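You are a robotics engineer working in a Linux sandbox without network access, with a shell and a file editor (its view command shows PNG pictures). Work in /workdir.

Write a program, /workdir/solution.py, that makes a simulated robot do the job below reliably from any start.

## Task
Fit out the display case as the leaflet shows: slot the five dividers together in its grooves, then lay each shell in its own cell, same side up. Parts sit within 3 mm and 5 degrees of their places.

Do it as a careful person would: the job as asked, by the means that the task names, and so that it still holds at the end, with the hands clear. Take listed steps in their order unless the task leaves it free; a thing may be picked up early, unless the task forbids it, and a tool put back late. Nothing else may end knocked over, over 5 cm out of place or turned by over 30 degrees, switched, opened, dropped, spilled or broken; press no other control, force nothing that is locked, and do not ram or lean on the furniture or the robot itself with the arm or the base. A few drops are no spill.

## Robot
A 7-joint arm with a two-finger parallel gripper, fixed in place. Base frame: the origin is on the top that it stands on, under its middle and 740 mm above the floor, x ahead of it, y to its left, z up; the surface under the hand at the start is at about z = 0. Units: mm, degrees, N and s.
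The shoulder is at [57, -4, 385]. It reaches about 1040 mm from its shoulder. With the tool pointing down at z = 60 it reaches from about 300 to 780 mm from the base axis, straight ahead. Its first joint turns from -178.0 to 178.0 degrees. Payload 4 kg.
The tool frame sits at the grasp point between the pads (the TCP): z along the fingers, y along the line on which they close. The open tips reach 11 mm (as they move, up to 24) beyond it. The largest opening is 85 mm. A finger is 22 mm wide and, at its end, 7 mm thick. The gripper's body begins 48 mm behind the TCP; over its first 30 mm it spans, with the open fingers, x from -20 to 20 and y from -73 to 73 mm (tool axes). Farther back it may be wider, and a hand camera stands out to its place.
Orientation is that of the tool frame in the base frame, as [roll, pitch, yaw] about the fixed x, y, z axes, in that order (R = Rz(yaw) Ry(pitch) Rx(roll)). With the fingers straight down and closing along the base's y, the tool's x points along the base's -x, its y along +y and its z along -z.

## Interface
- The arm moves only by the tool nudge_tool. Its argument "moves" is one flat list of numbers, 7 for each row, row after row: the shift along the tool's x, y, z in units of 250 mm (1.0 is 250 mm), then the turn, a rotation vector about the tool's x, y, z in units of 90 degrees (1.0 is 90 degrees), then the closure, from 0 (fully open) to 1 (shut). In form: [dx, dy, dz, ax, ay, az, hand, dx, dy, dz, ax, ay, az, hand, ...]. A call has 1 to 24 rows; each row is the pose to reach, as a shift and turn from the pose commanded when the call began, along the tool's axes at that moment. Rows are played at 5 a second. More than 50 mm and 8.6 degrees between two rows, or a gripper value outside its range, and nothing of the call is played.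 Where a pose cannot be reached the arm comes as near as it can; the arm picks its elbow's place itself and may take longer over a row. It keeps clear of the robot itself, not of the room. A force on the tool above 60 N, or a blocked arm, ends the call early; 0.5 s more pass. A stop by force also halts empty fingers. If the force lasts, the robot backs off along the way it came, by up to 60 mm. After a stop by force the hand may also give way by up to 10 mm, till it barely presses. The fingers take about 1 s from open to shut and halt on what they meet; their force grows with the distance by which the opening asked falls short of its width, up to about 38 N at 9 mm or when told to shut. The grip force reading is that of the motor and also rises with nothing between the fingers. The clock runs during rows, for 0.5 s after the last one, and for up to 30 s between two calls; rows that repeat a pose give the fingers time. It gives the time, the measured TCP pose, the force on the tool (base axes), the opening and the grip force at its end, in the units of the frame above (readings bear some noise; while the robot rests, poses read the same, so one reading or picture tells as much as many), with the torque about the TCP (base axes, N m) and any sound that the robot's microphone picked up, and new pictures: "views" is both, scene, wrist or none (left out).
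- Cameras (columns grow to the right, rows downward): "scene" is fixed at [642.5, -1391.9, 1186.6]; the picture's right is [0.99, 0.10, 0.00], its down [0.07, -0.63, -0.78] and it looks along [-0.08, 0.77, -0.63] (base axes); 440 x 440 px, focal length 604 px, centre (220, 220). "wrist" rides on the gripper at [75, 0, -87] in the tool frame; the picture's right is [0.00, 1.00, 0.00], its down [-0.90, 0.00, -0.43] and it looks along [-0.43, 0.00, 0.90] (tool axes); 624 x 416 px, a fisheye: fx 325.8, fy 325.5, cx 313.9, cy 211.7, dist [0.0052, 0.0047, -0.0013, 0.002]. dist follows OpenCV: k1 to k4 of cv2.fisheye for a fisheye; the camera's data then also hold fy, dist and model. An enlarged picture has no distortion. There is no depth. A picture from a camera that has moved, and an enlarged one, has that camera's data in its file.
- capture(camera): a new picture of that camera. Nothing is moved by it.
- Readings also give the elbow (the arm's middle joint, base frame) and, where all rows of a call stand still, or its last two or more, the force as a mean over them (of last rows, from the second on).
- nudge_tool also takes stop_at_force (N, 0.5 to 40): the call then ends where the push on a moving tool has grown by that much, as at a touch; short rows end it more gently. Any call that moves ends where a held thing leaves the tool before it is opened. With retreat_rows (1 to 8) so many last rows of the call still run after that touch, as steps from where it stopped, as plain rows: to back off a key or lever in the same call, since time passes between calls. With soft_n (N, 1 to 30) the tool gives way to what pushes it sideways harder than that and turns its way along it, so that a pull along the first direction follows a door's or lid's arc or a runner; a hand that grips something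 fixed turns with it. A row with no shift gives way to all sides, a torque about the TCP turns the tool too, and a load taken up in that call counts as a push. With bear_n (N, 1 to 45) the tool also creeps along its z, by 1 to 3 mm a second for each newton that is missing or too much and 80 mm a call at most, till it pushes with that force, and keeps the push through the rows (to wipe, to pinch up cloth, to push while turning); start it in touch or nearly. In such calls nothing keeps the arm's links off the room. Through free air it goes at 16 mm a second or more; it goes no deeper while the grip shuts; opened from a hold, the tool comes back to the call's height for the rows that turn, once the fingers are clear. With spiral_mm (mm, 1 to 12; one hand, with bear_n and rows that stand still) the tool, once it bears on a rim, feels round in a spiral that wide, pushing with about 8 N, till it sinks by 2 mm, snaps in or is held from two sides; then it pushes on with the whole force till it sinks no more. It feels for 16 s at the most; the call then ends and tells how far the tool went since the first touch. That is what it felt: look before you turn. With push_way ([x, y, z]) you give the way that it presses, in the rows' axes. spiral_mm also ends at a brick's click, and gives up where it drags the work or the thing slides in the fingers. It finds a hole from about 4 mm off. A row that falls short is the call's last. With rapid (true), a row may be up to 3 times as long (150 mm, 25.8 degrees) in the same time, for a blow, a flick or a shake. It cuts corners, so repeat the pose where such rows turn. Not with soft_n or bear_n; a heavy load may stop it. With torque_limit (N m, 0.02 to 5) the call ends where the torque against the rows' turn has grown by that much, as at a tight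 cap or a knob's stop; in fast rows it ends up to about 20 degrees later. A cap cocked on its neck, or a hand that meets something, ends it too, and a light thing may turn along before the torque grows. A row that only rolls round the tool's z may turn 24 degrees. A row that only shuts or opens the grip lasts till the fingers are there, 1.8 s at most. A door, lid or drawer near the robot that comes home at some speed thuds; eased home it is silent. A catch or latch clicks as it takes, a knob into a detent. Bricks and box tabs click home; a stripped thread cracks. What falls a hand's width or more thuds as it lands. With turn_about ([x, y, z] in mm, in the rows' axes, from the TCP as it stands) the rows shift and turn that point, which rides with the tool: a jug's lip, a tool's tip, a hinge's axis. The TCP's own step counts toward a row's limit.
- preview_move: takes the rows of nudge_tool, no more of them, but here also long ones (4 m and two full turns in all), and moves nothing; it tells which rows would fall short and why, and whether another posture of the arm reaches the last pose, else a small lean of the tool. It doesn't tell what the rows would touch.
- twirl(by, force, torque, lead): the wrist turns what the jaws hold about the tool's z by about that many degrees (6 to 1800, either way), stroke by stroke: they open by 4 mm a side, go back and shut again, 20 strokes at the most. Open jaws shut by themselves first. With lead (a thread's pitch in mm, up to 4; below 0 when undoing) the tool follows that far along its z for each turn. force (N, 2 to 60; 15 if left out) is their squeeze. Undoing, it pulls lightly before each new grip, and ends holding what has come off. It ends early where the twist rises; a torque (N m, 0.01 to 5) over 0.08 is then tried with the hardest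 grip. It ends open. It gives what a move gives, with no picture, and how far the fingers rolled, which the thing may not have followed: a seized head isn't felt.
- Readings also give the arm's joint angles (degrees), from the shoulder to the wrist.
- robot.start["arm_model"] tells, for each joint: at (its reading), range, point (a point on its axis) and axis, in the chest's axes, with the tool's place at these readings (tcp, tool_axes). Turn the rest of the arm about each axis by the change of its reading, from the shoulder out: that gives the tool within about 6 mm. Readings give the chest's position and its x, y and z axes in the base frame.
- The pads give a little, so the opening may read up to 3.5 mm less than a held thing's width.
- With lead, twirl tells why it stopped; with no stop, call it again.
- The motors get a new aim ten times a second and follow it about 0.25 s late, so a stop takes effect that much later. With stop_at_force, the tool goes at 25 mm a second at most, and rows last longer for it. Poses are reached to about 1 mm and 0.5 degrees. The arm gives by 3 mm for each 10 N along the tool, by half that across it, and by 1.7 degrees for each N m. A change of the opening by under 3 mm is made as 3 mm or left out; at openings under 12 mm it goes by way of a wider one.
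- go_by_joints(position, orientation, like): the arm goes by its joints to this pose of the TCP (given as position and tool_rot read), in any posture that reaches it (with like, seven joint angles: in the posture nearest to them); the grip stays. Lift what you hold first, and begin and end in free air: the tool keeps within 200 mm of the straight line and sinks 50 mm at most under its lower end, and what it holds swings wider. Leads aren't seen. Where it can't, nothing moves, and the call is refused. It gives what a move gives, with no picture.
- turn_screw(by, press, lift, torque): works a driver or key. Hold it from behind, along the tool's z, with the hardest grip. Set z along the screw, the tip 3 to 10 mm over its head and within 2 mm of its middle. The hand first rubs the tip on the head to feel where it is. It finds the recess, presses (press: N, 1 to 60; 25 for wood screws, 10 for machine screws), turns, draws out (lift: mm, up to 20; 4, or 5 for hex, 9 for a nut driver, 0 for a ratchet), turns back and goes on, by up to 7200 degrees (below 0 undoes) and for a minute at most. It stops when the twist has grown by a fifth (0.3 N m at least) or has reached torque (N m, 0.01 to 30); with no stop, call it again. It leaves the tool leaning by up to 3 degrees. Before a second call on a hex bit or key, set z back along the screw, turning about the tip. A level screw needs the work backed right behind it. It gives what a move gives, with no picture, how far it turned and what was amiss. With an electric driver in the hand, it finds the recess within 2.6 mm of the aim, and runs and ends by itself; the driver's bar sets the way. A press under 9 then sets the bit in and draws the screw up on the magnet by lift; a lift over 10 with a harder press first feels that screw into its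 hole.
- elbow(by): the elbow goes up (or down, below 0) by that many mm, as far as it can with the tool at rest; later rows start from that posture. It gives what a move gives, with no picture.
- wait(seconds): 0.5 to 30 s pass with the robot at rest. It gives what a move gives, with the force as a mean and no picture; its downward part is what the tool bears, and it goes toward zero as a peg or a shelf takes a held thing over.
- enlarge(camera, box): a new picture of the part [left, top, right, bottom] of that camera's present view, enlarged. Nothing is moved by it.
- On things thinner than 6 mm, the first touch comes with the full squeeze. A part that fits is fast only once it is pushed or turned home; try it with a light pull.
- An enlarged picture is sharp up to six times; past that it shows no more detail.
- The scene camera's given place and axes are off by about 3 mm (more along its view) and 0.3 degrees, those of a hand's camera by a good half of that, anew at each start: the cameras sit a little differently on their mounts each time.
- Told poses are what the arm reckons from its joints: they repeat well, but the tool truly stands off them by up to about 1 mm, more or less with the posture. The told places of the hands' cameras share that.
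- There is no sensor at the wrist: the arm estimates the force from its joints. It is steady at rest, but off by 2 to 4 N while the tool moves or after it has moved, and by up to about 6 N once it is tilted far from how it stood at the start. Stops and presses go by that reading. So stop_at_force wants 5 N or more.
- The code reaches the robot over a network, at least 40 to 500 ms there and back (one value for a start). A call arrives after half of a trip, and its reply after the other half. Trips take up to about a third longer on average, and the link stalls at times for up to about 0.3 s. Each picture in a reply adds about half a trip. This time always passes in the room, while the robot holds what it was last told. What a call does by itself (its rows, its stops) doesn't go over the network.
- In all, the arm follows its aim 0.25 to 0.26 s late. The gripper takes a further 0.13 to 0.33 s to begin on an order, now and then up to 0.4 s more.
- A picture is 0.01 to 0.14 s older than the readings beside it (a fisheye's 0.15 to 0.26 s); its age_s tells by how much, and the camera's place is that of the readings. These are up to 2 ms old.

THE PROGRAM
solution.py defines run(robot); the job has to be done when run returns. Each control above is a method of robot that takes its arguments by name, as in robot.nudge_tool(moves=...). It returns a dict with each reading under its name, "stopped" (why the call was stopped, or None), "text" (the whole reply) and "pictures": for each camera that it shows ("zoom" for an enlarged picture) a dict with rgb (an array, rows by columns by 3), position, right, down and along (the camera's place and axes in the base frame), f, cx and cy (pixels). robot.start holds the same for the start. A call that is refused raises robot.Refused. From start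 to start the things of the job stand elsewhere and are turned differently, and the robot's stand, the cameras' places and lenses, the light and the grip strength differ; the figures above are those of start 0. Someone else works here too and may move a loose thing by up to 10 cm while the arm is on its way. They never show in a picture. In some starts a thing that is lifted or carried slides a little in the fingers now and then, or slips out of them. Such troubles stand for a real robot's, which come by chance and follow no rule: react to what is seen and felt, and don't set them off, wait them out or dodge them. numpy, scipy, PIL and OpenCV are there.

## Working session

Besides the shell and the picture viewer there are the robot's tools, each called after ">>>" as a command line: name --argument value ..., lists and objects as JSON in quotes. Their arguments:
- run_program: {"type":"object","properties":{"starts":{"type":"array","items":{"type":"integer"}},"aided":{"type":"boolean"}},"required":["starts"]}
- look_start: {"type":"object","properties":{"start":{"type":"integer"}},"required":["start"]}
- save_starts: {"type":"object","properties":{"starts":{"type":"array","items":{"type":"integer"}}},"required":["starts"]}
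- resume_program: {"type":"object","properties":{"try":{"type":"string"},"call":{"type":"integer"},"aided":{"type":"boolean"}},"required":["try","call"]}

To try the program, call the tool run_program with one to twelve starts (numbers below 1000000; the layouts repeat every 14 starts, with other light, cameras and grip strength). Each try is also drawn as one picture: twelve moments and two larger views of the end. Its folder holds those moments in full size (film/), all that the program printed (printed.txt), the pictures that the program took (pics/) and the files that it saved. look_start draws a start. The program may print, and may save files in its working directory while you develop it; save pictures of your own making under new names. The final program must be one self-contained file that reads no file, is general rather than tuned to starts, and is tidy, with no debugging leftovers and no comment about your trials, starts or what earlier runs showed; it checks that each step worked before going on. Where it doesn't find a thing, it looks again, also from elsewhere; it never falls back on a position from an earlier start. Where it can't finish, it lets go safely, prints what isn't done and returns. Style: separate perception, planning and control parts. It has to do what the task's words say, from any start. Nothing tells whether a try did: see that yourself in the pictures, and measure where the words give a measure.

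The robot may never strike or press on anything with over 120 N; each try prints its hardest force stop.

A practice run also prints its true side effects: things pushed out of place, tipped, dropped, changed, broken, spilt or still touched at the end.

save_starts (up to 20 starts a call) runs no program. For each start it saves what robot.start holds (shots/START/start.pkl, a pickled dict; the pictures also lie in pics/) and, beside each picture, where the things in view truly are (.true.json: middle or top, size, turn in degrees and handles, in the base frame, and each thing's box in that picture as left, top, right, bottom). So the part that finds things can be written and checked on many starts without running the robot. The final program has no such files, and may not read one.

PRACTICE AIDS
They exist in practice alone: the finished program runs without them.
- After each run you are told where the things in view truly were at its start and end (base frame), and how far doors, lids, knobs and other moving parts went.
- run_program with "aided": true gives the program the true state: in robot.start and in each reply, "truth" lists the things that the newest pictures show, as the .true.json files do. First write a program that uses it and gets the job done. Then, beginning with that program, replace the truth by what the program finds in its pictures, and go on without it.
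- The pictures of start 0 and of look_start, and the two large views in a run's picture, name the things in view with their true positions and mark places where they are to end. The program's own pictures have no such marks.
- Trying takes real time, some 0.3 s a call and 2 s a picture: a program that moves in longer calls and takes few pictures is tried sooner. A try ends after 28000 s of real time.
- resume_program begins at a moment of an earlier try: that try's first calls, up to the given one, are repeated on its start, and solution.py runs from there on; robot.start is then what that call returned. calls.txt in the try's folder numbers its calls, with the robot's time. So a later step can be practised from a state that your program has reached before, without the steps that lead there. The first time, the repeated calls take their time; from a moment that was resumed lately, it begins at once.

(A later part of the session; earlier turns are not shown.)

```bash
cd /workdir; cat src/50_arm.py src/60_bench.py src/90_run.py
```

```text
# ---------------------------------------------------------------------------------------------
# Control: the arm
# ---------------------------------------------------------------------------------------------

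ROWS_PER_CALL = 24
ROW_TURN = 8.0


class Failure(Exception):
    """A step did not work out."""


def between(start, goal, swing, stride):
    """Poses from `start` to `goal`, a row apart; the hand turns about the vertical by `swing`."""
    rest = Rotation.from_matrix(turn("z", -swing) @ goal.axes @ start.axes.T).as_rotvec(degrees=True)
    shift = goal.at - start.at
    count = max(1, int(np.ceil(max(np.linalg.norm(shift) / stride, np.hypot(swing, np.linalg.norm(rest)) / ROW_TURN))))
    return [Pose(start.at + t * shift,
                 turn("z", t * swing) @ Rotation.from_rotvec(t * rest, degrees=True).as_matrix() @ start.axes)
            for t in np.arange(1, count + 1) / count]


class Arm:
    """Moves the hand through poses and takes pictures. `aim` is the commanded pose, `pose` the measured.

    `cramped` tells that the arm has fallen short of a pose in its present posture.
    """

    def __init__(self, robot):
        self.robot = robot
        self.mount, self.cramped = np.zeros(6), False
        self._read(robot.start)
        self.aim = self.pose
        self.closure = float(np.clip(1.0 - self.opening / FULL_OPENING, 0.0, 1.0))

    def _read(self, reply):
        self.pose = Pose(reply["position"], turn("xyz", reply["tool_rot"]))
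        self.opening = reply["gripper_width"]
        self.force = np.array(reply["wrist_force"], float)
        self.joints = np.array(reply["joint angles"], float)

    @property
    def is_holding(self):
        return self.opening > FULL_OPENING * (1.0 - self.closure) + 2.5

    def _rows(self, poses):
        rows = []
        for pose in poses:
            step = self.aim.inverse() * pose
            rows += [*step.at / 250.0, *Rotation.from_matrix(step.axes).as_rotvec(degrees=True) / 90.0, self.closure]
        return [float(number) for number in rows]

    def follow(self, poses, **options):
        """Plays the poses as rows; False if a touch or the arm's reach ended them early."""
        for first in range(0, len(poses), ROWS_PER_CALL):
            part = poses[first:first + ROWS_PER_CALL]
            reply = self.robot.nudge_tool(moves=self._rows(part), views="none", **options)
            self._read(reply)
            fell_short = "out of reach" in reply["text"]
            if reply["stopped"] or fell_short:
                print('  STOP', (reply['stopped'] or 'REACH')[:110], self.pose.at, part[-1].at.round(1), self.joints)  #D
                self.aim, self.cramped = self.pose, self.cramped or fell_short
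                return False
            self.aim = part[-1]
        return True

    def line(self, goal, stride=45.0, **options):
        return self.follow(between(self.aim, goal, wrap(goal.heading - self.aim.heading), stride), **options)

    def route(self, goals, stride=45.0):
        """Poses through the goals. Wide turns are made upright, the way that keeps the last joint in range."""
        poses, last = [], self.aim
        wrist = self.joints[6] + self.joints[4] * np.cos(np.radians(self.joints[5]))
        for goal in goals:
            wrist -= wrap(bearing(goal.at - FIRST_JOINT_AXIS) - bearing(last.at - FIRST_JOINT_AXIS))
            swing = wrap(goal.heading - last.heading)
            if abs(wrist + swing) > 180.0 and abs(swing) > 20.0:
                swing -= 360.0 * np.sign(wrist + swing)
            if abs(swing) > 100.0:
                first, second = (Pose.hand(last.at + t * (goal.at - last.at), last.heading + t * swing) for t in (0.2, 0.8))
                poses += between(last, first, 0.2 * swing, stride) + between(first, second, 0.6 * swing, stride)
                poses += between(second, goal, 0.2 * swing, stride)
            else:
                poses += between(last, goal, swing, stride)
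            last, wrist = goal, wrist + swing
        return poses

    def can_reach(self, goals):
        poses = self.route(goals)
        every = int(np.ceil(len(poses) / ROWS_PER_CALL))
        try:
            reply = self.robot.preview_move(moves=self._rows(poses[::-1][::every][::-1]))
        except self.robot.Refused:
            return False
        return "every row is in reach" in reply["text"]

    def travel(self, goals, stride=45.0):
        """Goes through free air by way of the goals and comes to rest."""
        if not self.follow(self.route(goals, stride) + goals[-1:]):
            raise Failure("the arm stopped on its way")
        if np.linalg.norm(self.pose.at - self.aim.at) > 2.0:
            print('  resync', (self.pose.at - self.aim.at).round(1))  #D
            self.aim = self.pose

    def travel_to_first(self, goals):
        """Goes to the first of the goals that is in reach."""
        for goal in goals:
            if self.can_reach([goal]):
                return self.travel([goal])
        raise Failure("no place to look from is in reach")

    def rise_to(self, height):
        if self.aim.at[2] < height - 1.0:
            self.line(self.aim.raised(height - self.aim.at[2]), 25.0)

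    def feel_to(self, goal, force=8.0, stride=8.0):
        """Goes straight to the goal, slowly; False if it met something first."""
        start, way = self.aim.at, goal.at - self.aim.at
        if self.line(goal, stride, stop_at_force=force):
            return True
        on_line = start + way * ((self.pose.at - start) @ way) / max(way @ way, 1e-6)
        if np.linalg.norm(on_line - self.pose.at) < 3.0:
            self.aim = Pose(on_line, goal.axes)
        return False

    def lower_to(self, goal, near, force=8.0, stride=8.0):
        """Feels its way down; True if it ends within `near` of the goal.

        The force estimate wavers, so a stop higher up counts only when the next push gets no further.
        """
        last_stop = np.inf
        while not (self.feel_to(goal, force, stride) or self.pose.at[2] < goal.at[2] + near):
            if self.pose.at[2] > last_stop - 1.5:
                return False
            last_stop = self.pose.at[2]
        return True

    def touch_down(self, goal, near, gap=1.2):
        """Feels its way down, and stays `gap` above what it touches; True if it ends within `near` of the goal."""
        arrived = self.lower_to(goal, near, stride=4.0)
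        if self.pose.at[2] > goal.at[2] + 0.7:
            self.line(self.aim.raised(self.pose.at[2] + gap - self.aim.at[2]))
        return arrived

    def unfold_to(self, goal):
        """Goes to a goal high in free air by the joints, into a posture with the elbow up."""
        like = [bearing(goal.at - FIRST_JOINT_AXIS), 25.0, 0.0, 95.0, 0.0, 60.0, float(last_joint(goal))]
        orientation = Rotation.from_matrix(goal.axes).as_euler("xyz", degrees=True)
        try:
            self._read(self.robot.go_by_joints(position=goal.at.tolist(), orientation=orientation.tolist(), like=like))
        except self.robot.Refused as refusal:
            raise Failure("the arm can't get back above the case") from refusal
        self.aim = goal if np.linalg.norm(self.pose.at - goal.at) < 2.0 else self.pose
        self.cramped = False

    def raise_elbow(self):
        try:
            self._read(self.robot.elbow(by=150.0))
        except self.robot.Refused:
            pass

    def open_to(self, opening):
        self.closure = float(np.clip(1.0 - opening / FULL_OPENING, 0.0, 1.0))
        self.follow([self.aim] * 3)

    def look(self):
        reply = self.robot.capture(camera="wrist")
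        return View(reply["pictures"]["wrist"], self.pose, self.opening).remounted(self.mount)

    def look_closer(self, view, point, radius):
        """An enlarged picture of what lies within `radius` of `point` in the present view."""
        middle, half = view.pixels(point), radius / view.footprint(point)
        size = np.array(view.rgb.shape[1::-1])
        box = np.concatenate([np.clip(middle - half, 0, size - 20), np.clip(middle + half, 20, size)])
        reply = self.robot.enlarge(camera="wrist", box=[int(side) for side in box])
        return View(reply["pictures"]["zoom"], self.pose, self.opening).remounted(self.mount)

    def look_from_room(self):
        return View(self.robot.capture(camera="scene")["pictures"]["scene"])



# ---------------------------------------------------------------------------------------------
# Control: keeping track of the case, the rack and the tray
# ---------------------------------------------------------------------------------------------

CLEAR_HEIGHT = 100.0
HUB_HEIGHT = 150.0
TURNING_HEIGHT = 220.0  # for turning with a divider in the hand
PARKING_HEIGHT = 320.0
OVERVIEW_HEIGHT = 470.0


class Bench:
    """Knows where the big things stand, and looks for them again when a picture disagrees."""

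    def __init__(self, arm):
        self.arm = arm
        self.case = self.rack = self.tray = self.leaflet = self.felt = None
        self.racked, self.seated = set(DIVIDERS), set()

    def blocks(self):
        return (fixed_blocks(self.case, self.rack, self.tray)
                + [divider.block(self.rack * divider.slot) for divider in self.racked]
                + [divider.block(self.case * divider.seat) for divider in self.seated])

    def obstacles(self):
        return np.vstack([block.top for block in self.blocks()])

    def survey(self):
        self.arm.rise_to(360.0)
        self.arm.open_to(FULL_OPENING)
        for _ in range(4):
            try:
                self._find_case_anywhere()
                self.overview(may_reverse=True)
                return self._calibrate()
            except Failure as failure:
                print(f"survey: {failure}")
                self.arm.rise_to(360.0)
        raise Failure("the case can't be made out")

    def _find_case_anywhere(self):
        """Looks with the scene camera, then with the hand camera all round the arm's front."""
        score, case = find_fixture(self.arm.look_from_room(), CASE, [300.0, 0.0], 650.0)
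        for azimuth in (0.0, 45.0, 90.0, -45.0, -90.0):
            if score > 0.5:
                break
            middle = FIRST_JOINT_AXIS + 450.0 * direction(azimuth)
            self.arm.travel([camera_over(middle, OVERVIEW_HEIGHT + 50.0, azimuth + 180.0, 10.0)])
            score, case = find_fixture(self.arm.look(), CASE, middle, 350.0)
        if score <= 0.5:
            raise Failure("the case is nowhere to be seen")
        self.case = case

    def overview(self, may_reverse=False):
        """Finds everything anew from high above the case."""
        arm = self.arm
        arm.rise_to(CLEAR_HEIGHT)
        set_back = -40.0 if arm.opening > 70.0 else -100.0
        for aside in (0.0, -70.0, 70.0):
            hand = camera_over(self.case.world([aside, set_back, 0.0]), OVERVIEW_HEIGHT, self.case.yaw - 90.0)
            if not arm.can_reach([hand]):
                self.park()
            arm.travel([hand])
            view = arm.look()
            score, case = find_fixture(view, CASE, self.case.at, 160.0)
            case, support = fit_edges(view, case if may_reverse else self._facing_as_case(case), case_edges, 4.0)
            if score > 0.3 and support > ENOUGH_SUPPORT:
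                break
            print('overview failed', score, support)  #D
        else:
            raise Failure("the case can't be made out from above")
        self.case = case
        _, colours, valid = view.plan(case, (300.0, 300.0), 6.0)
        self.felt = felt_tones(tones(colours), valid)
        self.rack, self.tray = (self._facing_as_case(find_fixture(view, fixture, case.world([u, 0.0, 0.0]), 200.0)[1])
                                for fixture, u in ((RACK, -330.0), (TRAY, 330.0)))
        self.refit_rack(view)
        self.leaflet = find_leaflet(view, case, self.felt)
        print('overview', round(score, 2), round(support, 2), *[(*p.at[:2].round().tolist(), round(p.yaw, 1)) for p in (self.case, self.rack, self.tray, case.inverse() * self.leaflet)])  #D

    def _facing_as_case(self, frame):
        return Pose.flat(*frame.at[:2], self.case.yaw + wrap(frame.yaw - self.case.yaw, 180.0))

    def _calibrate(self):
        """Finds the hand camera's mount from four views of the case."""
        views = []
        for heading, lean, height in ((90.0, 0.0, 170.0), (180.0, 0.0, 150.0), (-90.0, 0.0, 170.0), (-45.0, 25.0, 130.0)):
            self.arm.travel([Pose.hand(self.case.at + height * UP, self.case.yaw + heading, lean)])
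            views.append(self.arm.look())
        mount, case, support = fit_mount(views, self.case)
        if support < 0.75:
            raise Failure("the views of the case disagree")
        self.arm.mount, self.case = mount, case

    def refit_case(self, view, doubt, held=False):
        """Brings the case's frame up to date; False if the case is not about where it was."""
        case, support = fit_edges(view, self.case, case_edges, doubt, held)
        print('   case', (self.case.inverse() * case).at[:2].round(2), round(wrap(case.yaw - self.case.yaw), 2), round(support, 2))  #D
        if support > ENOUGH_SUPPORT:
            self.case = case
        return support > ENOUGH_SUPPORT

    def refit_rack(self, view):
        """The same for the rack, whose rim is often partly hidden."""
        rack, support = fit_edges(view, self.rack, rack_edges, 4.0)
        print('   rack', (self.rack.inverse() * rack).at[:2].round(2), round(wrap(rack.yaw - self.rack.yaw), 2), round(support, 2))  #D
        if support > ENOUGH_SUPPORT:
            self.rack = rack
        return support > 0.5 * ENOUGH_SUPPORT

    def look_down_at(self, point, height, lean=10.0):
        self.arm.rise_to(CLEAR_HEIGHT - 25.0)
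        self.arm.travel_to_first(viewpoints(point, height, self.case, lean))
        return self.arm.look()

    def find_stray(self, divider, near):
        """The frame of a divider that lies about `near`, or else about the rack, the case or the table before it."""
        def wood_map(point, height, plane, half_size):
            view = self.look_down_at(point, height, CAMERA_PITCH)
            return WoodMap(view, plane, half_size, self.felt, self.leaflet, self.blocks())

        self.overview()
        for centre in (near, self.rack.at, self.case.at, self.case.world(REGRIP_PLACE.at)):
            bar = find_bar(wood_map(centre, 400.0, Pose([*centre[:2], STRAY_LEVEL]), (300.0, 300.0)), divider.length, 150.0)
            print('   bar', centre.round(), bar and (bar.at.round(), round(bar.yaw)))  #D
            if bar is None:
                continue
            middle = bar.shifted(sidestep(bar, 0.0))
            frame = fit_stray([wood_map(middle.world([0.0, side, 0.0]), 300.0, bar, (divider.length / 2 + 50.0, 60.0))
                               for side in (-90.0, 0.0, 90.0)], divider)
            if frame is not None:
                return frame
        raise Failure("it is nowhere to be seen")

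    def go_to_hub(self, heading, height=HUB_HEIGHT):
        """Brings the hand upright above the case's front half, with the elbow up."""
        self.arm.rise_to(height - (HUB_HEIGHT - CLEAR_HEIGHT))
        hub = Pose.hand(self.case.world([0.0, -60.0, height]), heading)
        if self.arm.cramped or not self.arm.can_reach([hub]):
            self.park()
        self.arm.travel([hub])
        self.arm.raise_elbow()

    def park(self):
        """Brings the hand high above the case and the arm into its plainest posture."""
        self.arm.rise_to(PARKING_HEIGHT)
        self.arm.unfold_to(Pose.hand(self.case.world([0.0, -40.0, PARKING_HEIGHT]), self.case.yaw - 90.0))
        print('   parked', self.arm.joints)  #D

    def withdraw(self):
        """Sets down on the table whatever is still held, and brings the hand clear."""
        arm = self.arm
        if arm.is_holding and self.case is not None:
            arm.rise_to(CLEAR_HEIGHT + 10.0)
            alongside = arm.aim.swung(wrap(self.case.yaw - arm.aim.heading, 180.0), arm.aim.at)
            low = Pose(self.case.world(REGRIP_PLACE.at), alongside.axes)
            arm.follow(arm.route([low.raised(arm.aim.at[2] - low.at[2])]))
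            arm.touch_down(arm.aim.raised(low.at[2] - arm.aim.at[2]), 0.0, 0.0)
            arm.open_to(arm.opening + 16.0)
        arm.rise_to(PARKING_HEIGHT)


# ---------------------------------------------------------------------------------------------
# The job
# ---------------------------------------------------------------------------------------------

def fit_out(bench, undone):
    """Does the job, striking each finished part from the list `undone`."""
    bench.survey()
    for divider in DIVIDERS:
        if not DividerFitter(bench, divider).fit():
            return
        undone.remove(divider.name)
    if not press_crossings(bench):
        undone.append("pressing the dividers flush")
    bench.arm.rise_to(CLEAR_HEIGHT)
    bench.arm.open_to(FULL_OPENING)
    astray = ShellLayer(bench).lay_all()
    for shell in set(SHELLS) - set(astray):
        undone.remove(shell.name)


def run(robot):
    bench = Bench(Arm(robot))
    undone = [part.name for part in DIVIDERS + SHELLS]
    try:
        fit_out(bench, undone)
    except (Failure, robot.Refused) as failure:
        print(f"giving up: {failure}")
    finally:
        bench.withdraw()
    print("not done: " + ", ".join(undone) if undone else "done")
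```

```bash
cd /workdir; cat src/80_shells.py src/26_divider.py src/24_edges.py
```

```text
# ---------------------------------------------------------------------------------------------
# Control: shells
# ---------------------------------------------------------------------------------------------

SEARCH_HEIGHT, SEARCH_SPAN = 330.0, 160.0
INSPECTION_HEIGHT = 190.0
SHELL_LIFT, SHELL_CLEARANCE, NUDGE_LIFT = 45.0, 26.0, 4.0
SQUEEZE = 9.0

# Errors (shift, turn) that pass right after a shell is laid, and in a later check.
AIMED, PASSABLE = (1.5, 2.2), (2.2, 3.5)


class ShellLayer:
    """Lays the shells in their cells. `laid` holds those last seen or let go there, `loose` the frames of the others."""

    def __init__(self, bench):
        self.bench, self.arm = bench, bench.arm
        self.laid, self.loose = set(), {}
        self.carried = 0

    def lay_all(self):
        """Goes over all shells until a round finds each in its place; gives those that are not."""
        self.bench.overview()
        for tolerance in (AIMED, PASSABLE, PASSABLE, PASSABLE):
            before = self.carried
            astray = [shell for shell in SHELLS if not self._lay(shell, tolerance)]
            if self.carried == before:
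                break
        return astray

    def _lay(self, shell, tolerance):
        """Looks at the shell and moves it until it lies in its place."""
        let_go = None
        for tries_left in range(5, -1, -1):
            try:
                frame, goal = self._locate(shell), self._goal(shell)
                shift, twist = np.linalg.norm(frame.at - goal.at), abs(wrap(frame.yaw - goal.yaw))
                if shift < 30: print('SHELL', shell.name, (goal.inverse() * frame).at[:2].round(1), round(wrap(frame.yaw - goal.yaw), 1))  #D
                limit = tolerance if tries_left > 1 else PASSABLE
                if shift < limit[0] and twist < limit[1]:
                    return True
                if tries_left == 0 or self._cell_is_taken(shell):
                    return False
                if let_go and shift < 6.0 and twist < 20.0:
                    let_go = self._nudge(shell, frame, ShellGrip(frame.inverse() * let_go.hand, let_go.width))
                else:
                    let_go = self._carry(shell, frame, self._choose_grip(shell, frame, goal))
            except Failure as failure:
                print(f"{shell.name}: {failure}")
                let_go = None
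                self._recover()
        return False

    def _recover(self):
        try:
            self.bench.go_to_hub(self.bench.case.yaw - 90.0)
            self.arm.open_to(FULL_OPENING)
            self.bench.overview()
        except Failure as failure:
            print(f"looking again: {failure}")

    def _goal(self, shell):
        return self.bench.case * shell.cell

    def _in_cell(self, shell, point):
        return np.abs(self._goal(shell).local(point)[:2]).max() < CELL_PITCH / 2

    def _note(self, shell, frame):
        """Records where a shell lies; None if that is not known."""
        self.laid.discard(shell)
        self.loose.pop(shell, None)
        if frame is not None and self._in_cell(shell, frame.at):
            self.laid.add(shell)
        elif frame is not None:
            self.loose[shell] = frame

    def _cell_is_taken(self, shell):
        return any(self._inspect(other, frame.at) for other, frame in list(self.loose.items())
                   if other is not shell and self._in_cell(shell, frame.at))

    def _obstacles(self, shell):
        others = [frame.world(other.outline[0]) for other, frame in self.loose.items() if other is not shell]
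        return np.vstack([self.bench.obstacles(), *others])

    def _inspect(self, shell, point):
        """The shell's exact frame if it lies at `point`, else None. In the case, the same view gives the case's frame."""
        bench = self.bench
        view = bench.look_down_at(point, INSPECTION_HEIGHT)
        if np.all(np.abs(bench.case.local(point)[:2]) < CASE_INSIDE) and not bench.refit_case(view, 1.5):
            raise Failure("the case is not where it was")
        frame = fit_shell(self.arm.look_closer(view, point, 36.0), shell, bench.felt, point)
        if frame is not None:
            frame = Pose.flat(*frame.at[:2], bench.case.yaw + wrap(frame.yaw - bench.case.yaw, shell.period), shell.level)
        self._note(shell, frame)
        return frame

    def _locate(self, shell):
        """Looks where the shell was, then round there, then over the tray, the case and the table before them."""
        bench = self.bench
        last = self._goal(shell) if shell in self.laid else self.loose.get(shell)
        if last is not None:
            frame = self._inspect(shell, last.at)
            if frame is not None:
                return frame
            bench.overview()
        places = [bench.tray.at, bench.case.at] + [bench.case.world([u, -200.0, 0.0]) for u in (250.0, 50.0)]
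        avoid = bench.obstacles()
        for centre in ([last.at] if last else []) + places:
            view = bench.look_down_at(centre, SEARCH_HEIGHT)
            for _ in range(2):
                score, rough = self._search(view, centre, shell, avoid)
                frame = self._inspect(shell, rough.at) if score > 0.25 else None
                if frame is not None:
                    return frame
                avoid = np.vstack([avoid, rough.world(0.5 * shell.outline[0])])
        raise Failure("it is nowhere to be seen")

    def _search(self, view, centre, shell, avoid):
        """The best match of the shell in a wide view. Other shells that show clearly are noted on the way."""
        found = find_shells(view, self.bench.felt, centre, SEARCH_SPAN, self.bench.leaflet, avoid)
        print('  search', centre.round(), *[f'{s.name.split()[1]} {v[0]:.2f}' for s, v in found.items()])  #D
        for other, (score, frame) in found.items():
            if other is not shell and other not in self.laid and score > (0.5 if other in self.loose else 0.36):
                self._note(other, frame)
        return found[shell]

    def _choose_grip(self, shell, frame, goal):
        self.arm.raise_elbow()
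        for grip in islice(shell_grips(shell, frame, goal, self.bench.leaflet, self._obstacles(shell)), 30):
            pick, place = frame * grip.hand, goal * grip.hand
            if self.arm.can_reach([pick.raised(SHELL_LIFT), pick, pick.raised(SHELL_LIFT), place.raised(SHELL_LIFT), place]):
                print('   grip', shell.name, round(grip.hand.heading), round(np.degrees(np.arcsin(grip.hand.axes[2, 0]))), round(grip.width, 1))  #D
                return grip
        raise Failure("no grip is in reach")

    def _carry(self, shell, frame, grip):
        """Brings the shell into its cell; gives the grip as it stood in the room on letting go."""
        arm, bench = self.arm, self.bench
        self._pick(shell, frame, grip)
        try:
            arm.travel([arm.aim.raised(SHELL_LIFT)], 12.0)
            for _ in range(3):
                arm.travel([(self._goal(shell) * grip.hand).raised(SHELL_LIFT)])
                if bench.refit_case(arm.look(), 1.5):
                    hand = self._goal(shell) * grip.hand
                    arm.travel([hand.raised(SHELL_CLEARANCE)])
                    return self._set_down(shell, hand, grip)
                bench.overview()
            raise Failure("the case keeps moving")
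        except Failure:
            self._put_back(shell, frame, grip)
            raise

    def _nudge(self, shell, frame, grip):
        """Takes the shell just as it was let go, so that it doesn't turn in the jaws, and moves it by its error."""
        self._pick(shell, frame, grip)
        hand = self._goal(shell) * grip.hand
        self.arm.travel([self.arm.aim.raised(NUDGE_LIFT), hand.raised(NUDGE_LIFT)], 4.0)
        return self._set_down(shell, hand, grip)

    def _pick(self, shell, frame, grip):
        arm, hand = self.arm, frame * grip.hand
        arm.open_to(room_to_open(hand, grip.width, self._obstacles(shell)) or grip.width + 2.0)
        arm.travel([hand.raised(SHELL_LIFT), hand.raised(SHELL_CLEARANCE)])
        if not arm.lower_to(hand, 3.0):
            self._note(shell, None)
            raise Failure("the fingers met something on their way down")
        arm.open_to(grip.width - SQUEEZE)
        self.carried += 1
        print('   gripped', round(arm.opening - grip.width, 1), arm.force, (arm.pose.at - hand.at).round(1), arm.joints)  #D
        if not arm.is_holding:
            raise Failure("the fingers missed it")

    def _set_down(self, shell, hand, grip):
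        arm = self.arm
        arm.lower_to(hand.raised(-0.5), 2.0, 6.0)
        print('   placed', round(arm.opening - grip.width, 1), arm.force, (arm.pose.at - hand.at).round(1), arm.joints)  #D
        if not arm.is_holding:
            raise Failure("it has slipped out of the fingers")
        if arm.pose.at[2] > hand.at[2] + 10.0:
            raise Failure("it met something on its way down")
        let_go = ShellGrip(Pose([*arm.pose.at[:2], hand.at[2]], hand.axes), grip.width)
        self._note(shell, hand * grip.hand.inverse())
        arm.open_to(min(room_to_open(hand, grip.width, self._obstacles(shell)) or grip.width + 2.0, grip.width + 7.0))
        arm.travel([hand.raised(SHELL_LIFT)], 12.0)
        return let_go

    def _put_back(self, shell, frame, grip):
        """After a mishap, returns a held shell to where it lay; one that has fallen is sought below the hand."""
        arm, hand = self.arm, frame * grip.hand
        if arm.is_holding:
            arm.rise_to(hand.at[2] + SHELL_LIFT)
            arm.travel([hand.raised(SHELL_LIFT), hand.raised(SHELL_CLEARANCE)])
            self._set_down(shell, hand, grip)
        else:
            self._note(shell, Pose([*arm.pose.at[:2], shell.level]))


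# ---------------------------------------------------------------------------------------------
# Perception: dividers (frame: origin in the middle of the top face, x along it)
# ---------------------------------------------------------------------------------------------

def divider_sides(length, eye, contrast):
    """Outlines of a standing divider as a camera at `eye` (its own frame) sees them."""
    rows, half = [], length / 2 - 2.0
    for sign in (-1, 1):
        side = sign * DIVIDER_THICKNESS / 2
        z = 0.0 if sign * (eye[1] - side) < 0 else -DIVIDER_HEIGHT
        rows.append(edge((-half, side, z), (half, side, z), (0, sign), contrast, 4.0))
    return np.vstack(rows)


def fit_divider(view, divider, length, doubt, contrast=LEAVING_LIGHT_WOOD):
    """Refines a divider's frame sideways and in yaw; gives the frame and its support."""
    values = np.zeros(2)
    for reach in [r for r in (12.0, 4.0) if r <= 3.0 * doubt] + [1.5, 1.0]:
        frame = divider * Pose.flat(0, *values)
        trace = Trace(view, frame, divider_sides(length, frame.local(view.camera.at), contrast), reach)
        values = solve(lambda v: trace.misfit(divider * Pose.flat(0, *v)), [doubt, doubt / 2], values)
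    divider = divider * Pose.flat(0, *values)
    return divider, trace.support(divider) * min(1.0, len(trace.sought) / 20)


def end_offset(view, divider, length, reach):
    """How far along itself the divider lies from its frame, by its -x end; None if that is not seen.

    The end is where the picture brightens on the divider's line but not beside it.
    """
    step = 0.25
    offsets = np.arange(-reach, reach, step)
    x, y = np.meshgrid(offsets - length / 2, [-1.0, 0.0, 1.0, -4.5, 4.5])
    points = divider.world(np.dstack([x, y, np.zeros_like(x)]))
    rise = gaussian_filter1d(view.sample(points)[..., 1], 1.6, axis=1, order=1)
    on_line, beside = rise[:3].mean(0), rise[3:].mean(0)
    before, peak, after = on_line[:-2], on_line[1:-1], on_line[2:]
    strength = (peak - beside[1:-1].clip(0.0)) * ((peak >= before) & (peak >= after) & view.sees(points[1, 1:-1]))
    best = strength.argmax()
    return float(offsets[best + 1] + step * vertex(before, peak, after)[best]) if strength[best] > 2.5 else None

# ---------------------------------------------------------------------------------------------
# Perception: fitting edges
# ---------------------------------------------------------------------------------------------

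LEAVING_DARK_WOOD = (-1.0, 1.0, 0.0)
LEAVING_LIGHT_WOOD = (-1.0, -0.3, 1.0)
ANY_CHANGE_OF_TONE = (0.0, 0.0, 0.0)
DEEP_SHADOW = 70.0
ENOUGH_SUPPORT = 0.38
MOUNT_SPREAD = np.array([1.7, 1.7, 2.5, 0.2, 0.2, 0.2])


def edge(start, end, normal, contrast, spacing=6.0):
    """Rows of samples along a level edge: point, normal, colour weights and half a sample's length."""
    start, end = np.array(start, float), np.array(end, float)
    length = np.linalg.norm(end - start)
    count = max(1, round(length / spacing))
    points = start + (np.arange(count)[:, None] + 0.5) / count * (end - start)
    return np.hstack([points, np.tile([*normal, 0.0, *contrast, 0.4 * length / count], (count, 1))])


def vertex(before, peak, after):
    """Where the parabola through three samples peaks, in steps from the middle one."""
    return 0.5 * (after - before) / np.maximum(2 * peak - before - after, 1e-6)


class Trace:
    """Where a view shows the edge samples of a thing expected at `frame`."""

    def __init__(self, view, frame, samples, reach, held=False):
        points, normals = frame.world(samples[:, :3]), samples[:, 3:6] @ frame.axes.T
        margin = min(reach, 3.0) * normals
        seen = view.sees(points + margin, held) & view.sees(points - margin, held)
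        self.view, self.sought, self.found = view, samples[seen], np.zeros(seen.sum(), bool)
        self.samples, self.rays, self.pixel = np.zeros((0, 10)), np.zeros((0, 3)), np.zeros(0)
        if seen.any():
            self._search(frame, points[seen], normals[seen], reach)

    def _search(self, frame, points, normals, reach):
        pixel = self.view.footprint(points)
        step = max(np.median(pixel) / 2, 0.1)
        count = int(reach / step) + 1
        across = np.arange(-count - 6, count + 7) * step
        along = np.cross(frame.axes[:, 2], normals) * self.sought[:, 9:]
        lines = points[:, None] + across[:, None] * normals[:, None]
        colours = np.mean([self.view.sample(lines + t * along[:, None]) for t in np.linspace(-1, 1, 7)], axis=0)
        change, shading = (gaussian_filter1d(values, 2.0, axis=1, order=1)[:, 6:-6]
                           for values in (colours, tones(colours) * (200.0, 200.0, 60.0)))
        slope = np.where(self.sought[:, None, 6:9].any(axis=-1),
                         np.einsum("nkc,nc->nk", change, self.sought[:, 6:9]), np.linalg.norm(shading, axis=-1))
        rows, best = np.arange(len(points)), slope[:, 1:-1].argmax(1) + 1
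        before, peak, after = (slope[rows, best + d] for d in (-1, 0, 1))
        offset = (best - count + vertex(before, peak, after)) * step
        self.found = (peak > 0.6) & (peak >= before) & (peak >= after)
        self.samples, self.pixel = self.sought[self.found], np.maximum(pixel[self.found], 0.25)
        self.rays = self.view.camera.local((points + offset[:, None] * normals)[self.found])

    def misfit(self, frame, camera=None):
        """Distance of each traced point from its edge, in pixels, were the thing at `frame`."""
        camera = frame.inverse() * (camera or self.view.camera)
        rays = self.rays @ camera.axes.T
        hits = camera.at + rays * ((self.samples[:, 2] - camera.at[2]) / rays[:, 2])[:, None]
        return np.sum((hits - self.samples[:, :3]) * self.samples[:, 3:6], axis=1) / self.pixel

    def agreeing(self, frame, pixels=1.5):
        """Which of the visible samples agree with `frame`."""
        mask = self.found.copy()
        mask[self.found] = np.abs(self.misfit(frame)) < pixels
        return mask

    def support(self, frame, pixels=1.5):
        return self.agreeing(frame, pixels).sum() / max(len(self.sought), 1)

    def support_both_ways(self, frame):
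        """The share of agreeing samples along the axis where it is least; those lost in shadow don't count."""
        agreeing = self.agreeing(frame)
        if not agreeing.any():
            return 0.0
        lit = self.view.sample(frame.world(self.sought[None, :, :3]))[0].max(axis=-1) > DEEP_SHADOW
        axes = np.abs(self.sought[:, 3:5])
        return np.min((agreeing @ axes + 2.0) / ((agreeing | lit) @ axes + 4.0)) * min(1.0, agreeing.sum() / 40)


def solve(misfit, spread, start=None):
    """Robust least squares for parameters that scatter about zero by `spread`."""
    spread = np.asarray(spread, float)
    values = np.zeros(len(spread)) if start is None else np.array(start, float)
    for _ in range(10):
        errors = misfit(values)
        if len(errors) == 0:
            break
        slopes = np.column_stack([(misfit(values + 1e-3 * unit) - errors) / 1e-3 for unit in np.eye(len(values))])
        weights = 1.0 / (1.0 + (errors / max(1.0, 3.0 * np.median(np.abs(errors)))) ** 2) ** 2
        normal = slopes.T @ (slopes * weights[:, None]) + np.diag(spread ** -2)
        values -= np.linalg.solve(normal, slopes.T @ (weights * errors) + values / spread ** 2)
    return values


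def case_edges(eye):
    """Outlines of the case's walls as a camera at `eye` (case frame) sees them."""
    (in_u, in_v), (out_u, out_v) = CASE_INSIDE, CASE_OUTSIDE
    rows = []
    for side in (-1, 1):
        z = CASE_RIM if side * eye[0] < out_u else 0.0
        rows.append(edge((side * out_u, -95, z), (side * out_u, 95, z), (side, 0), LEAVING_DARK_WOOD))
        z = FLOOR if side * eye[0] < in_u else CASE_RIM
        rows.append(edge((side * in_u, -80, z), (side * in_u, 80, z), (-side, 0), LEAVING_DARK_WOOD))
        z = FLOOR if side * eye[1] < in_v else CASE_RIM
        rows.append(edge((-110, side * in_v, z), (110, side * in_v, z), (0, -side), LEAVING_DARK_WOOD))
    z = CASE_RIM if eye[1] < out_v else 0.0
    rows.append(edge((-125, out_v, z), (125, out_v, z), (0, 1), LEAVING_DARK_WOOD))
    _, front, top = FRONT_PANEL
    z = top if eye[1] > front else 0.0
    rows.append(edge((-125, front, z), (125, front, z), (0, -1), LEAVING_DARK_WOOD))
    return np.vstack(rows)


def rack_edges(eye):
    """Outlines of the rack's rim as a camera at `eye` (rack frame) sees them."""
    rows = []
    for out, across in (([1, 0], [0, 1]), ([-1, 0], [0, 1]), ([0, 1], [1, 0]), ([0, -1], [1, 0])):
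        out, half = np.array(out), np.multiply(across, RACK_SIZE) / 2 - np.multiply(across, 10.0)
        outer = out * RACK_SIZE / 2
        inner = outer - RIM_WIDTH * out
        z = RIM_TOP if (eye[:2] - outer) @ out < 0 else 0.0
        rows.append(edge((*(outer - half), z), (*(outer + half), z), out, LEAVING_LIGHT_WOOD))
        z = FLOOR if (eye[:2] - inner) @ out < 0 else RIM_TOP
        rows.append(edge((*(inner - half), z), (*(inner + half), z), -out, LEAVING_LIGHT_WOOD))
    return np.vstack(rows)


def fit_edges(view, frame, edges, doubt, held=False):
    """Refines the frame of the case or the rack, which may be off by `doubt`; gives it and its support."""
    samples, values = edges(frame.local(view.camera.at)), np.zeros(3)
    for reach in [r for r in (12.0, 6.0, 3.0) if r <= 3.0 * doubt] + [1.5, 1.5]:
        trace = Trace(view, frame * Pose.flat(*values), samples, reach, held)
        values = solve(lambda v: trace.misfit(frame * Pose.flat(*v)), [doubt, doubt, doubt / 2], values)
    frame = frame * Pose.flat(*values)
    return frame, trace.support_both_ways(frame)


def fit_mount(views, case):
    """How the hand camera sits on its mount, from views of the case under different headings.

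    Gives the mount, the case's frame and the support in the view that agrees least.
    """
    def cameras(values):
        slips = values[9:].reshape(-1, 3)
        return [view.remounted(values[3:9]).camera.shifted(slip) for view, slip in zip(views, slips)]

    def misfits(values):
        frame = case * Pose.flat(*values[:3])
        return [trace.misfit(frame, camera) for trace, camera in zip(traces, cameras(values))]

    spread = np.concatenate([[5.0, 5.0, 2.0], MOUNT_SPREAD, np.full(3 * len(views), 0.3)])
    values = np.zeros(len(spread))
    for reach in (9.0, 4.0, 2.0):
        frame = case * Pose.flat(*values[:3])
        traces = [Trace(view.remounted(values[3:9]), frame, case_edges(frame.local(view.camera.at)), reach)
                  for view in views]
        values = solve(lambda v: np.concatenate(misfits(v)), spread, values)
    support = min(np.sum(np.abs(errors) < 1.5) / max(len(trace.sought), 1)
                  for trace, errors in zip(traces, misfits(values)))
    print('mount', values.round(2).tolist(), round(support, 2))  #D
    return values[3:9], case * Pose.flat(*values[:3]), support
```

```bash
cd /workdir; cat src/20_view.py; cat dev/build.py dev/ed.py dev/util.py dev/t_ent.py dev/calls.py; ls dev; ls runs | tail -30; nproc
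```

```text
# ---------------------------------------------------------------------------------------------
# Perception: pictures
# ---------------------------------------------------------------------------------------------

class View:
    """A picture with its camera. `hand` and `opening` tell where the fingers hide things."""

    def __init__(self, picture, hand=None, opening=FULL_OPENING):
        self.rgb = np.asarray(picture["rgb"], np.float32)
        self.focal = np.array([picture["f"], picture.get("fy", picture["f"])], float)
        self.centre = np.array([picture["cx"], picture["cy"]], float)
        self.fisheye = np.array(picture["dist"], float) if picture.get("model") == "fisheye" else None
        axes = np.array([picture[name] for name in ("right", "down", "along")], float).T
        self.told = Pose(picture["position"], Rotation.from_matrix(axes).as_matrix())
        self.camera = self.told
        self.hand = hand
        self.opening = opening

    def remounted(self, mount):
        """The same picture, with its camera shifted and tilted by the six numbers of `mount`."""
        view = copy.copy(self)
        view.camera = self.told * Pose(mount[:3], Rotation.from_rotvec(mount[3:], degrees=True).as_matrix())
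        return view

    def pixels(self, points):
        local = self.camera.local(points)
        if self.fisheye is None:
            plane = local[..., :2] / np.maximum(local[..., 2:], 1e-3)
        else:
            radius = np.linalg.norm(local[..., :2], axis=-1, keepdims=True) + 1e-9
            angle = np.arctan2(radius, local[..., 2:])
            plane = local[..., :2] / radius * angle * np.polyval([*self.fisheye[::-1], 1.0], angle ** 2)
        return plane * self.focal + self.centre

    def sample(self, points):
        """Colours seen toward a two-dimensional array of points."""
        pixels = np.clip(self.pixels(points), -9.0, 9999.0).astype(np.float32)
        return cv2.remap(self.rgb, pixels[..., 0], pixels[..., 1], cv2.INTER_CUBIC,
                         borderMode=cv2.BORDER_REPLICATE).clip(0.0, 255.0)

    def sees(self, points, held=False):
        """Which points lie inside the picture and are not hidden by the hand."""
        pixels = self.pixels(points)
        inside = np.all((pixels > 2) & (pixels < np.array(self.rgb.shape[1::-1]) - 3), axis=-1)
        if self.hand is None:
            return inside
        rays = self.hand.local(points) - CAMERA_OFFSET
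        tip, half = tip_depth(self.opening), self.opening / 2
        for x in (12.0, 0.0, -12.0):
            crossing = CAMERA_OFFSET + rays * ((x - CAMERA_OFFSET[0]) / np.minimum(rays[..., :1], -1e-3))
            side, depth = np.abs(crossing[..., 1]), crossing[..., 2]
            outer = half + np.where(depth > tip - 32.0, 18.0, 75.0)
            inside &= ~(((depth < tip + 4.0) & (side > half - 2.5) & (side < outer)) | (depth < -38.0))
        if held:
            inside &= np.abs(rays[..., 1]) > 0.07 * np.linalg.norm(rays, axis=-1)
        return inside

    def footprint(self, points):
        """Size of one pixel at these points."""
        return np.linalg.norm(np.asarray(points) - self.camera.at, axis=-1) / self.focal[0]

    def plan(self, frame, half_size, pitch):
        """The picture redrawn on the plane of `frame`, rows along its v: points, colours, validity."""
        steps = [np.arange(-round(half / pitch), round(half / pitch) + 1) * pitch for half in half_size]
        u, v = np.meshgrid(*steps)
        points = frame.world(np.dstack([u, v, np.zeros_like(u)]))
        return points, self.sample(points), self.sees(points)


def tones(rgb):
    """Redness, blueness and brightness on a log scale, where a change of light is an offset."""
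    logs = np.log(np.asarray(rgb, np.float32) + 8.0)
    return np.stack([logs[..., 0] - logs[..., 1], logs[..., 2] - logs[..., 1], logs.mean(-1)], -1)


def exposed(tone, gain):
    """The tones that a colour shows once it is brighter by `gain`, where a channel may be cut off."""
    red, blue, light = tone
    logs = np.array([red, 0.0, blue]) + light + gain - (red + blue) / 3
    return tones(np.minimum(np.exp(logs) - 8.0, 255.0))


def likeness(picture, tone, spread):
    return np.exp(-0.5 * np.sum(((picture - tone) / spread) ** 2, axis=-1))

import glob,sys
src=''.join(open(f).read() for f in sorted(glob.glob('/workdir/src/[0-9]*.py')))
open('/workdir/dev/prog.py','w').write(src)
if len(sys.argv)>1:
    if sys.argv[1]=='clean': src=''.join(l for l in src.splitlines(True) if not l.rstrip().endswith('#D'))
    extra=''.join(open(f'/workdir/dev/{a}.py').read() for a in sys.argv[1:] if a!='clean')
    open('/workdir/solution.py','w').write(src.rstrip('\n')+'\n'+extra)
def sub(f,a,b,n=1):
    p=f'/workdir/src/{f}'; t=open(p).read(); assert a in t,(f,a); open(p,'w').write(t.replace(a,b) if n==0 else t.replace(a,b,n))
def cut(f,a,b,new):
    p=f'/workdir/src/{f}'; t=open(p).read(); i=t.index(a); j=t.index(b,i) if b else len(t); open(p,'w').write(t[:i]+new+t[j:])
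import numpy as np, cv2, pickle, json, glob
def load(run):
    return pickle.load(open(glob.glob(f'/workdir/runs/{run:03d}_*/log.pkl')[0],'rb'))
def sheet(ims, cols, path='/workdir/pics/m.png', size=None, labels=None):
    if size: ims=[cv2.resize(i,(size,int(size*i.shape[0]/i.shape[1])),interpolation=cv2.INTER_AREA if size<i.shape[1] else cv2.INTER_CUBIC) for i in ims]
    ims=[np.dstack([i]*3) if i.ndim==2 else i for i in ims]
    h=max(i.shape[0] for i in ims); w=max(i.shape[1] for i in ims)
    rows=-(-len(ims)//cols); W=np.zeros((rows*h,cols*w,3),np.uint8)
    for k,i in enumerate(ims):
        y,x=(k//cols)*h,(k%cols)*w; W[y:y+i.shape[0],x:x+i.shape[1]]=np.clip(i,0,255)
        if labels: cv2.putText(W,str(labels[k]),(x+4,y+16),0,0.5,(255,255,0),1,cv2.LINE_AA)
    cv2.imwrite(path,W[...,::-1])
def project(pic,P):
    P=np.asarray(P,float); A=np.array([pic['right'],pic['down'],pic['along']]); c=(P-pic['position'])@A.T
    if pic.get('model')=='fisheye':
        r=np.hypot(c[...,0],c[...,1])+1e-9; t=np.arctan2(r,c[...,2]); k=pic['dist']
        d=t*(1+k[0]*t**2+k[1]*t**4+k[2]*t**6+k[3]*t**8)
        return np.stack([pic['f']*d*c[...,0]/r+pic['cx'],pic['fy']*d*c[...,1]/r+pic['cy']],-1)
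    return np.stack([pic['f']*c[...,0]/c[...,2]+pic['cx'],pic['f']*c[...,1]/c[...,2]+pic['cy']],-1)
def ray(pic,uv):
    uv=np.asarray(uv,float); A=np.array([pic['right'],pic['down'],pic['along']])
    x=(uv[...,0]-pic['cx'])/pic['f']; y=(uv[...,1]-pic['cy'])/pic.get('fy',pic['f'])
    if pic.get('model')=='fisheye':
        d=np.hypot(x,y)+1e-12; t=d.copy(); k=pic['dist']
        for _ in range(5): t=d/(1+k[0]*t**2+k[1]*t**4+k[2]*t**6+k[3]*t**8)
        c=np.stack([np.sin(t)*x/d,np.sin(t)*y/d,np.cos(t)],-1)
    else: c=np.stack([x,y,np.ones_like(x)],-1)
    c=c@A; return c/np.linalg.norm(c,axis=-1,keepdims=True)
def hit(pic,uv,z):
    r=ray(pic,uv); return pic['position']+r*((z-pic['position'][2])/r[...,2:3])
def ortho(pic,c,z,hw,hh,res,yaw=0):
    u=np.arange(-hw,hw+1e-6,res); v=np.arange(hh,-hh-1e-6,-res); U,V=np.meshgrid(u,v); a=np.radians(yaw)
    P=np.stack([c[0]+U*np.cos(a)-V*np.sin(a),c[1]+U*np.sin(a)+V*np.cos(a),U*0+z],-1)
    m=project(pic,P).astype(np.float32)
    return cv2.remap(pic['rgb'],m[...,0],m[...,1],cv2.INTER_CUBIC)
from fits import *
import glob,sys
rows=[]
for d in sorted(sum([glob.glob(f'/workdir/runs/{int(r):03d}_*') for r in sys.argv[1:]],[])):
    run,s=int(d.split('/')[-1][:3]),int(d.split('start')[1]); log=L(run,s)
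    for l in open(d+'/out.txt'):
        m=re.match(r'\[(\d+) \d+s\] +(.*)',l)
        if not m: continue
        i,t=int(m[1]),m[2]
        if t.startswith('DIVIDER'): nm=t.split()[1]; g=eval(re.search(r'\(.*?\)',t)[0])
        if t.startswith('error'): ie=i; err=t.split()[1:]
        if t.startswith('entered'):
            a,b=(pose(log[j-1][2]) for j in (ie,i)); F=Pose.flat(0,0,a.heading); dd=F.local(b.at-a.at); e=float(re.search(r'\[ *(\S+)',t)[1])
            want=(3+17.7 if 'long' in nm+('long' if g[0]<-20 else '') else 25)-13
            rows.append((s,nm,g[1],*dd[:2],dd[2]+want,np.radians(wrap(b.heading-a.heading))*93,e,log[i-1][2]['wrist_force'][2]-log[ie-1][2]['wrist_force'][2]))
for nm in ('back','front','left','middle','right'):
    for lean in sorted({r[2] for r in rows if r[1]==nm}):
        R=np.array([r[3:] for r in rows if r[1]==nm and r[2]==lean]); print(nm,lean,len(R),'mean',R.mean(0).round(2),'sd',R.std(0).round(2))
print('along across height ends entered force')
for r in rows:
    if abs(r[3])>.75 or abs(r[4])>.75 or r[5]>.7 or abs(r[7])>.6 or r[8]>2.5: print(r[:3],np.round(r[3:],2))
from rl import *
import sys
log=L(int(sys.argv[1]),int(sys.argv[2]))
for i in range(int(sys.argv[3]),int(sys.argv[4])+1):
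    n,k,r=log[i]
    if isinstance(r,str): print(i,n,'REF',r[:100]); continue
    if n=='preview_move': continue
    if 'position' in r: print(i,n[:5],r['time_s'],r['position'],r['wrist_force'],r['ft_torque'],r['gripper_width'],(r['stopped'] or '')[:90],[l for l in r['text'].split('\n') if 'sound' in l or 'hear' in l])
    else: print(i,n)
base.py
build.py
calls.py
col.py
drift.py
drop.py
ed.py
fing.py
fits.py
grips.py
harness.py
leaf.npy
leaf.py
mktable.py
mktable2.py
old_prog.py
out14.pkl
out7.pkl
outl.py
outl2.py
prog.py
rep.sh
rl.py
shd.py
shl.py
src_018
src_020
src_023
srep.sh
st.py
t_acc.py
t_back.py
t_back2.py
t_coarse.py
t_cue.py
t_end.py
t_ent.py
t_fine.py
t_held.py
t_leaf.py
t_ov.py
t_ov2.py
t_peri.py
t_peri2.py
t_peri3.py
t_pl.py
t_rack.py
t_rack2.py
t_shell.py
t_stray.py
t_sup.py
t_txt.py
t_v.py
t_wood.py
t_wood2.py
t_x.py
table.txt
tz.py
util.py
v1.py
v2.py
v3.py
v4.py
v5.py
v6.py
x1.py
x2.py
x3.py
x4.py
y1.py
020_start304
020_start305
020_start307
021_start0
022_start303
022_start307
023_start301
023_start303
023_start305
023_start307
024_start401
024_start402
024_start403
024_start404
024_start405
024_start406
024_start407
024_start408
024_start409
024_start410
024_start411
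024_start412
025_start412
026_start412
027_start402
027_start404
027_start411
027_start412
027_start413
027_start414
2
```

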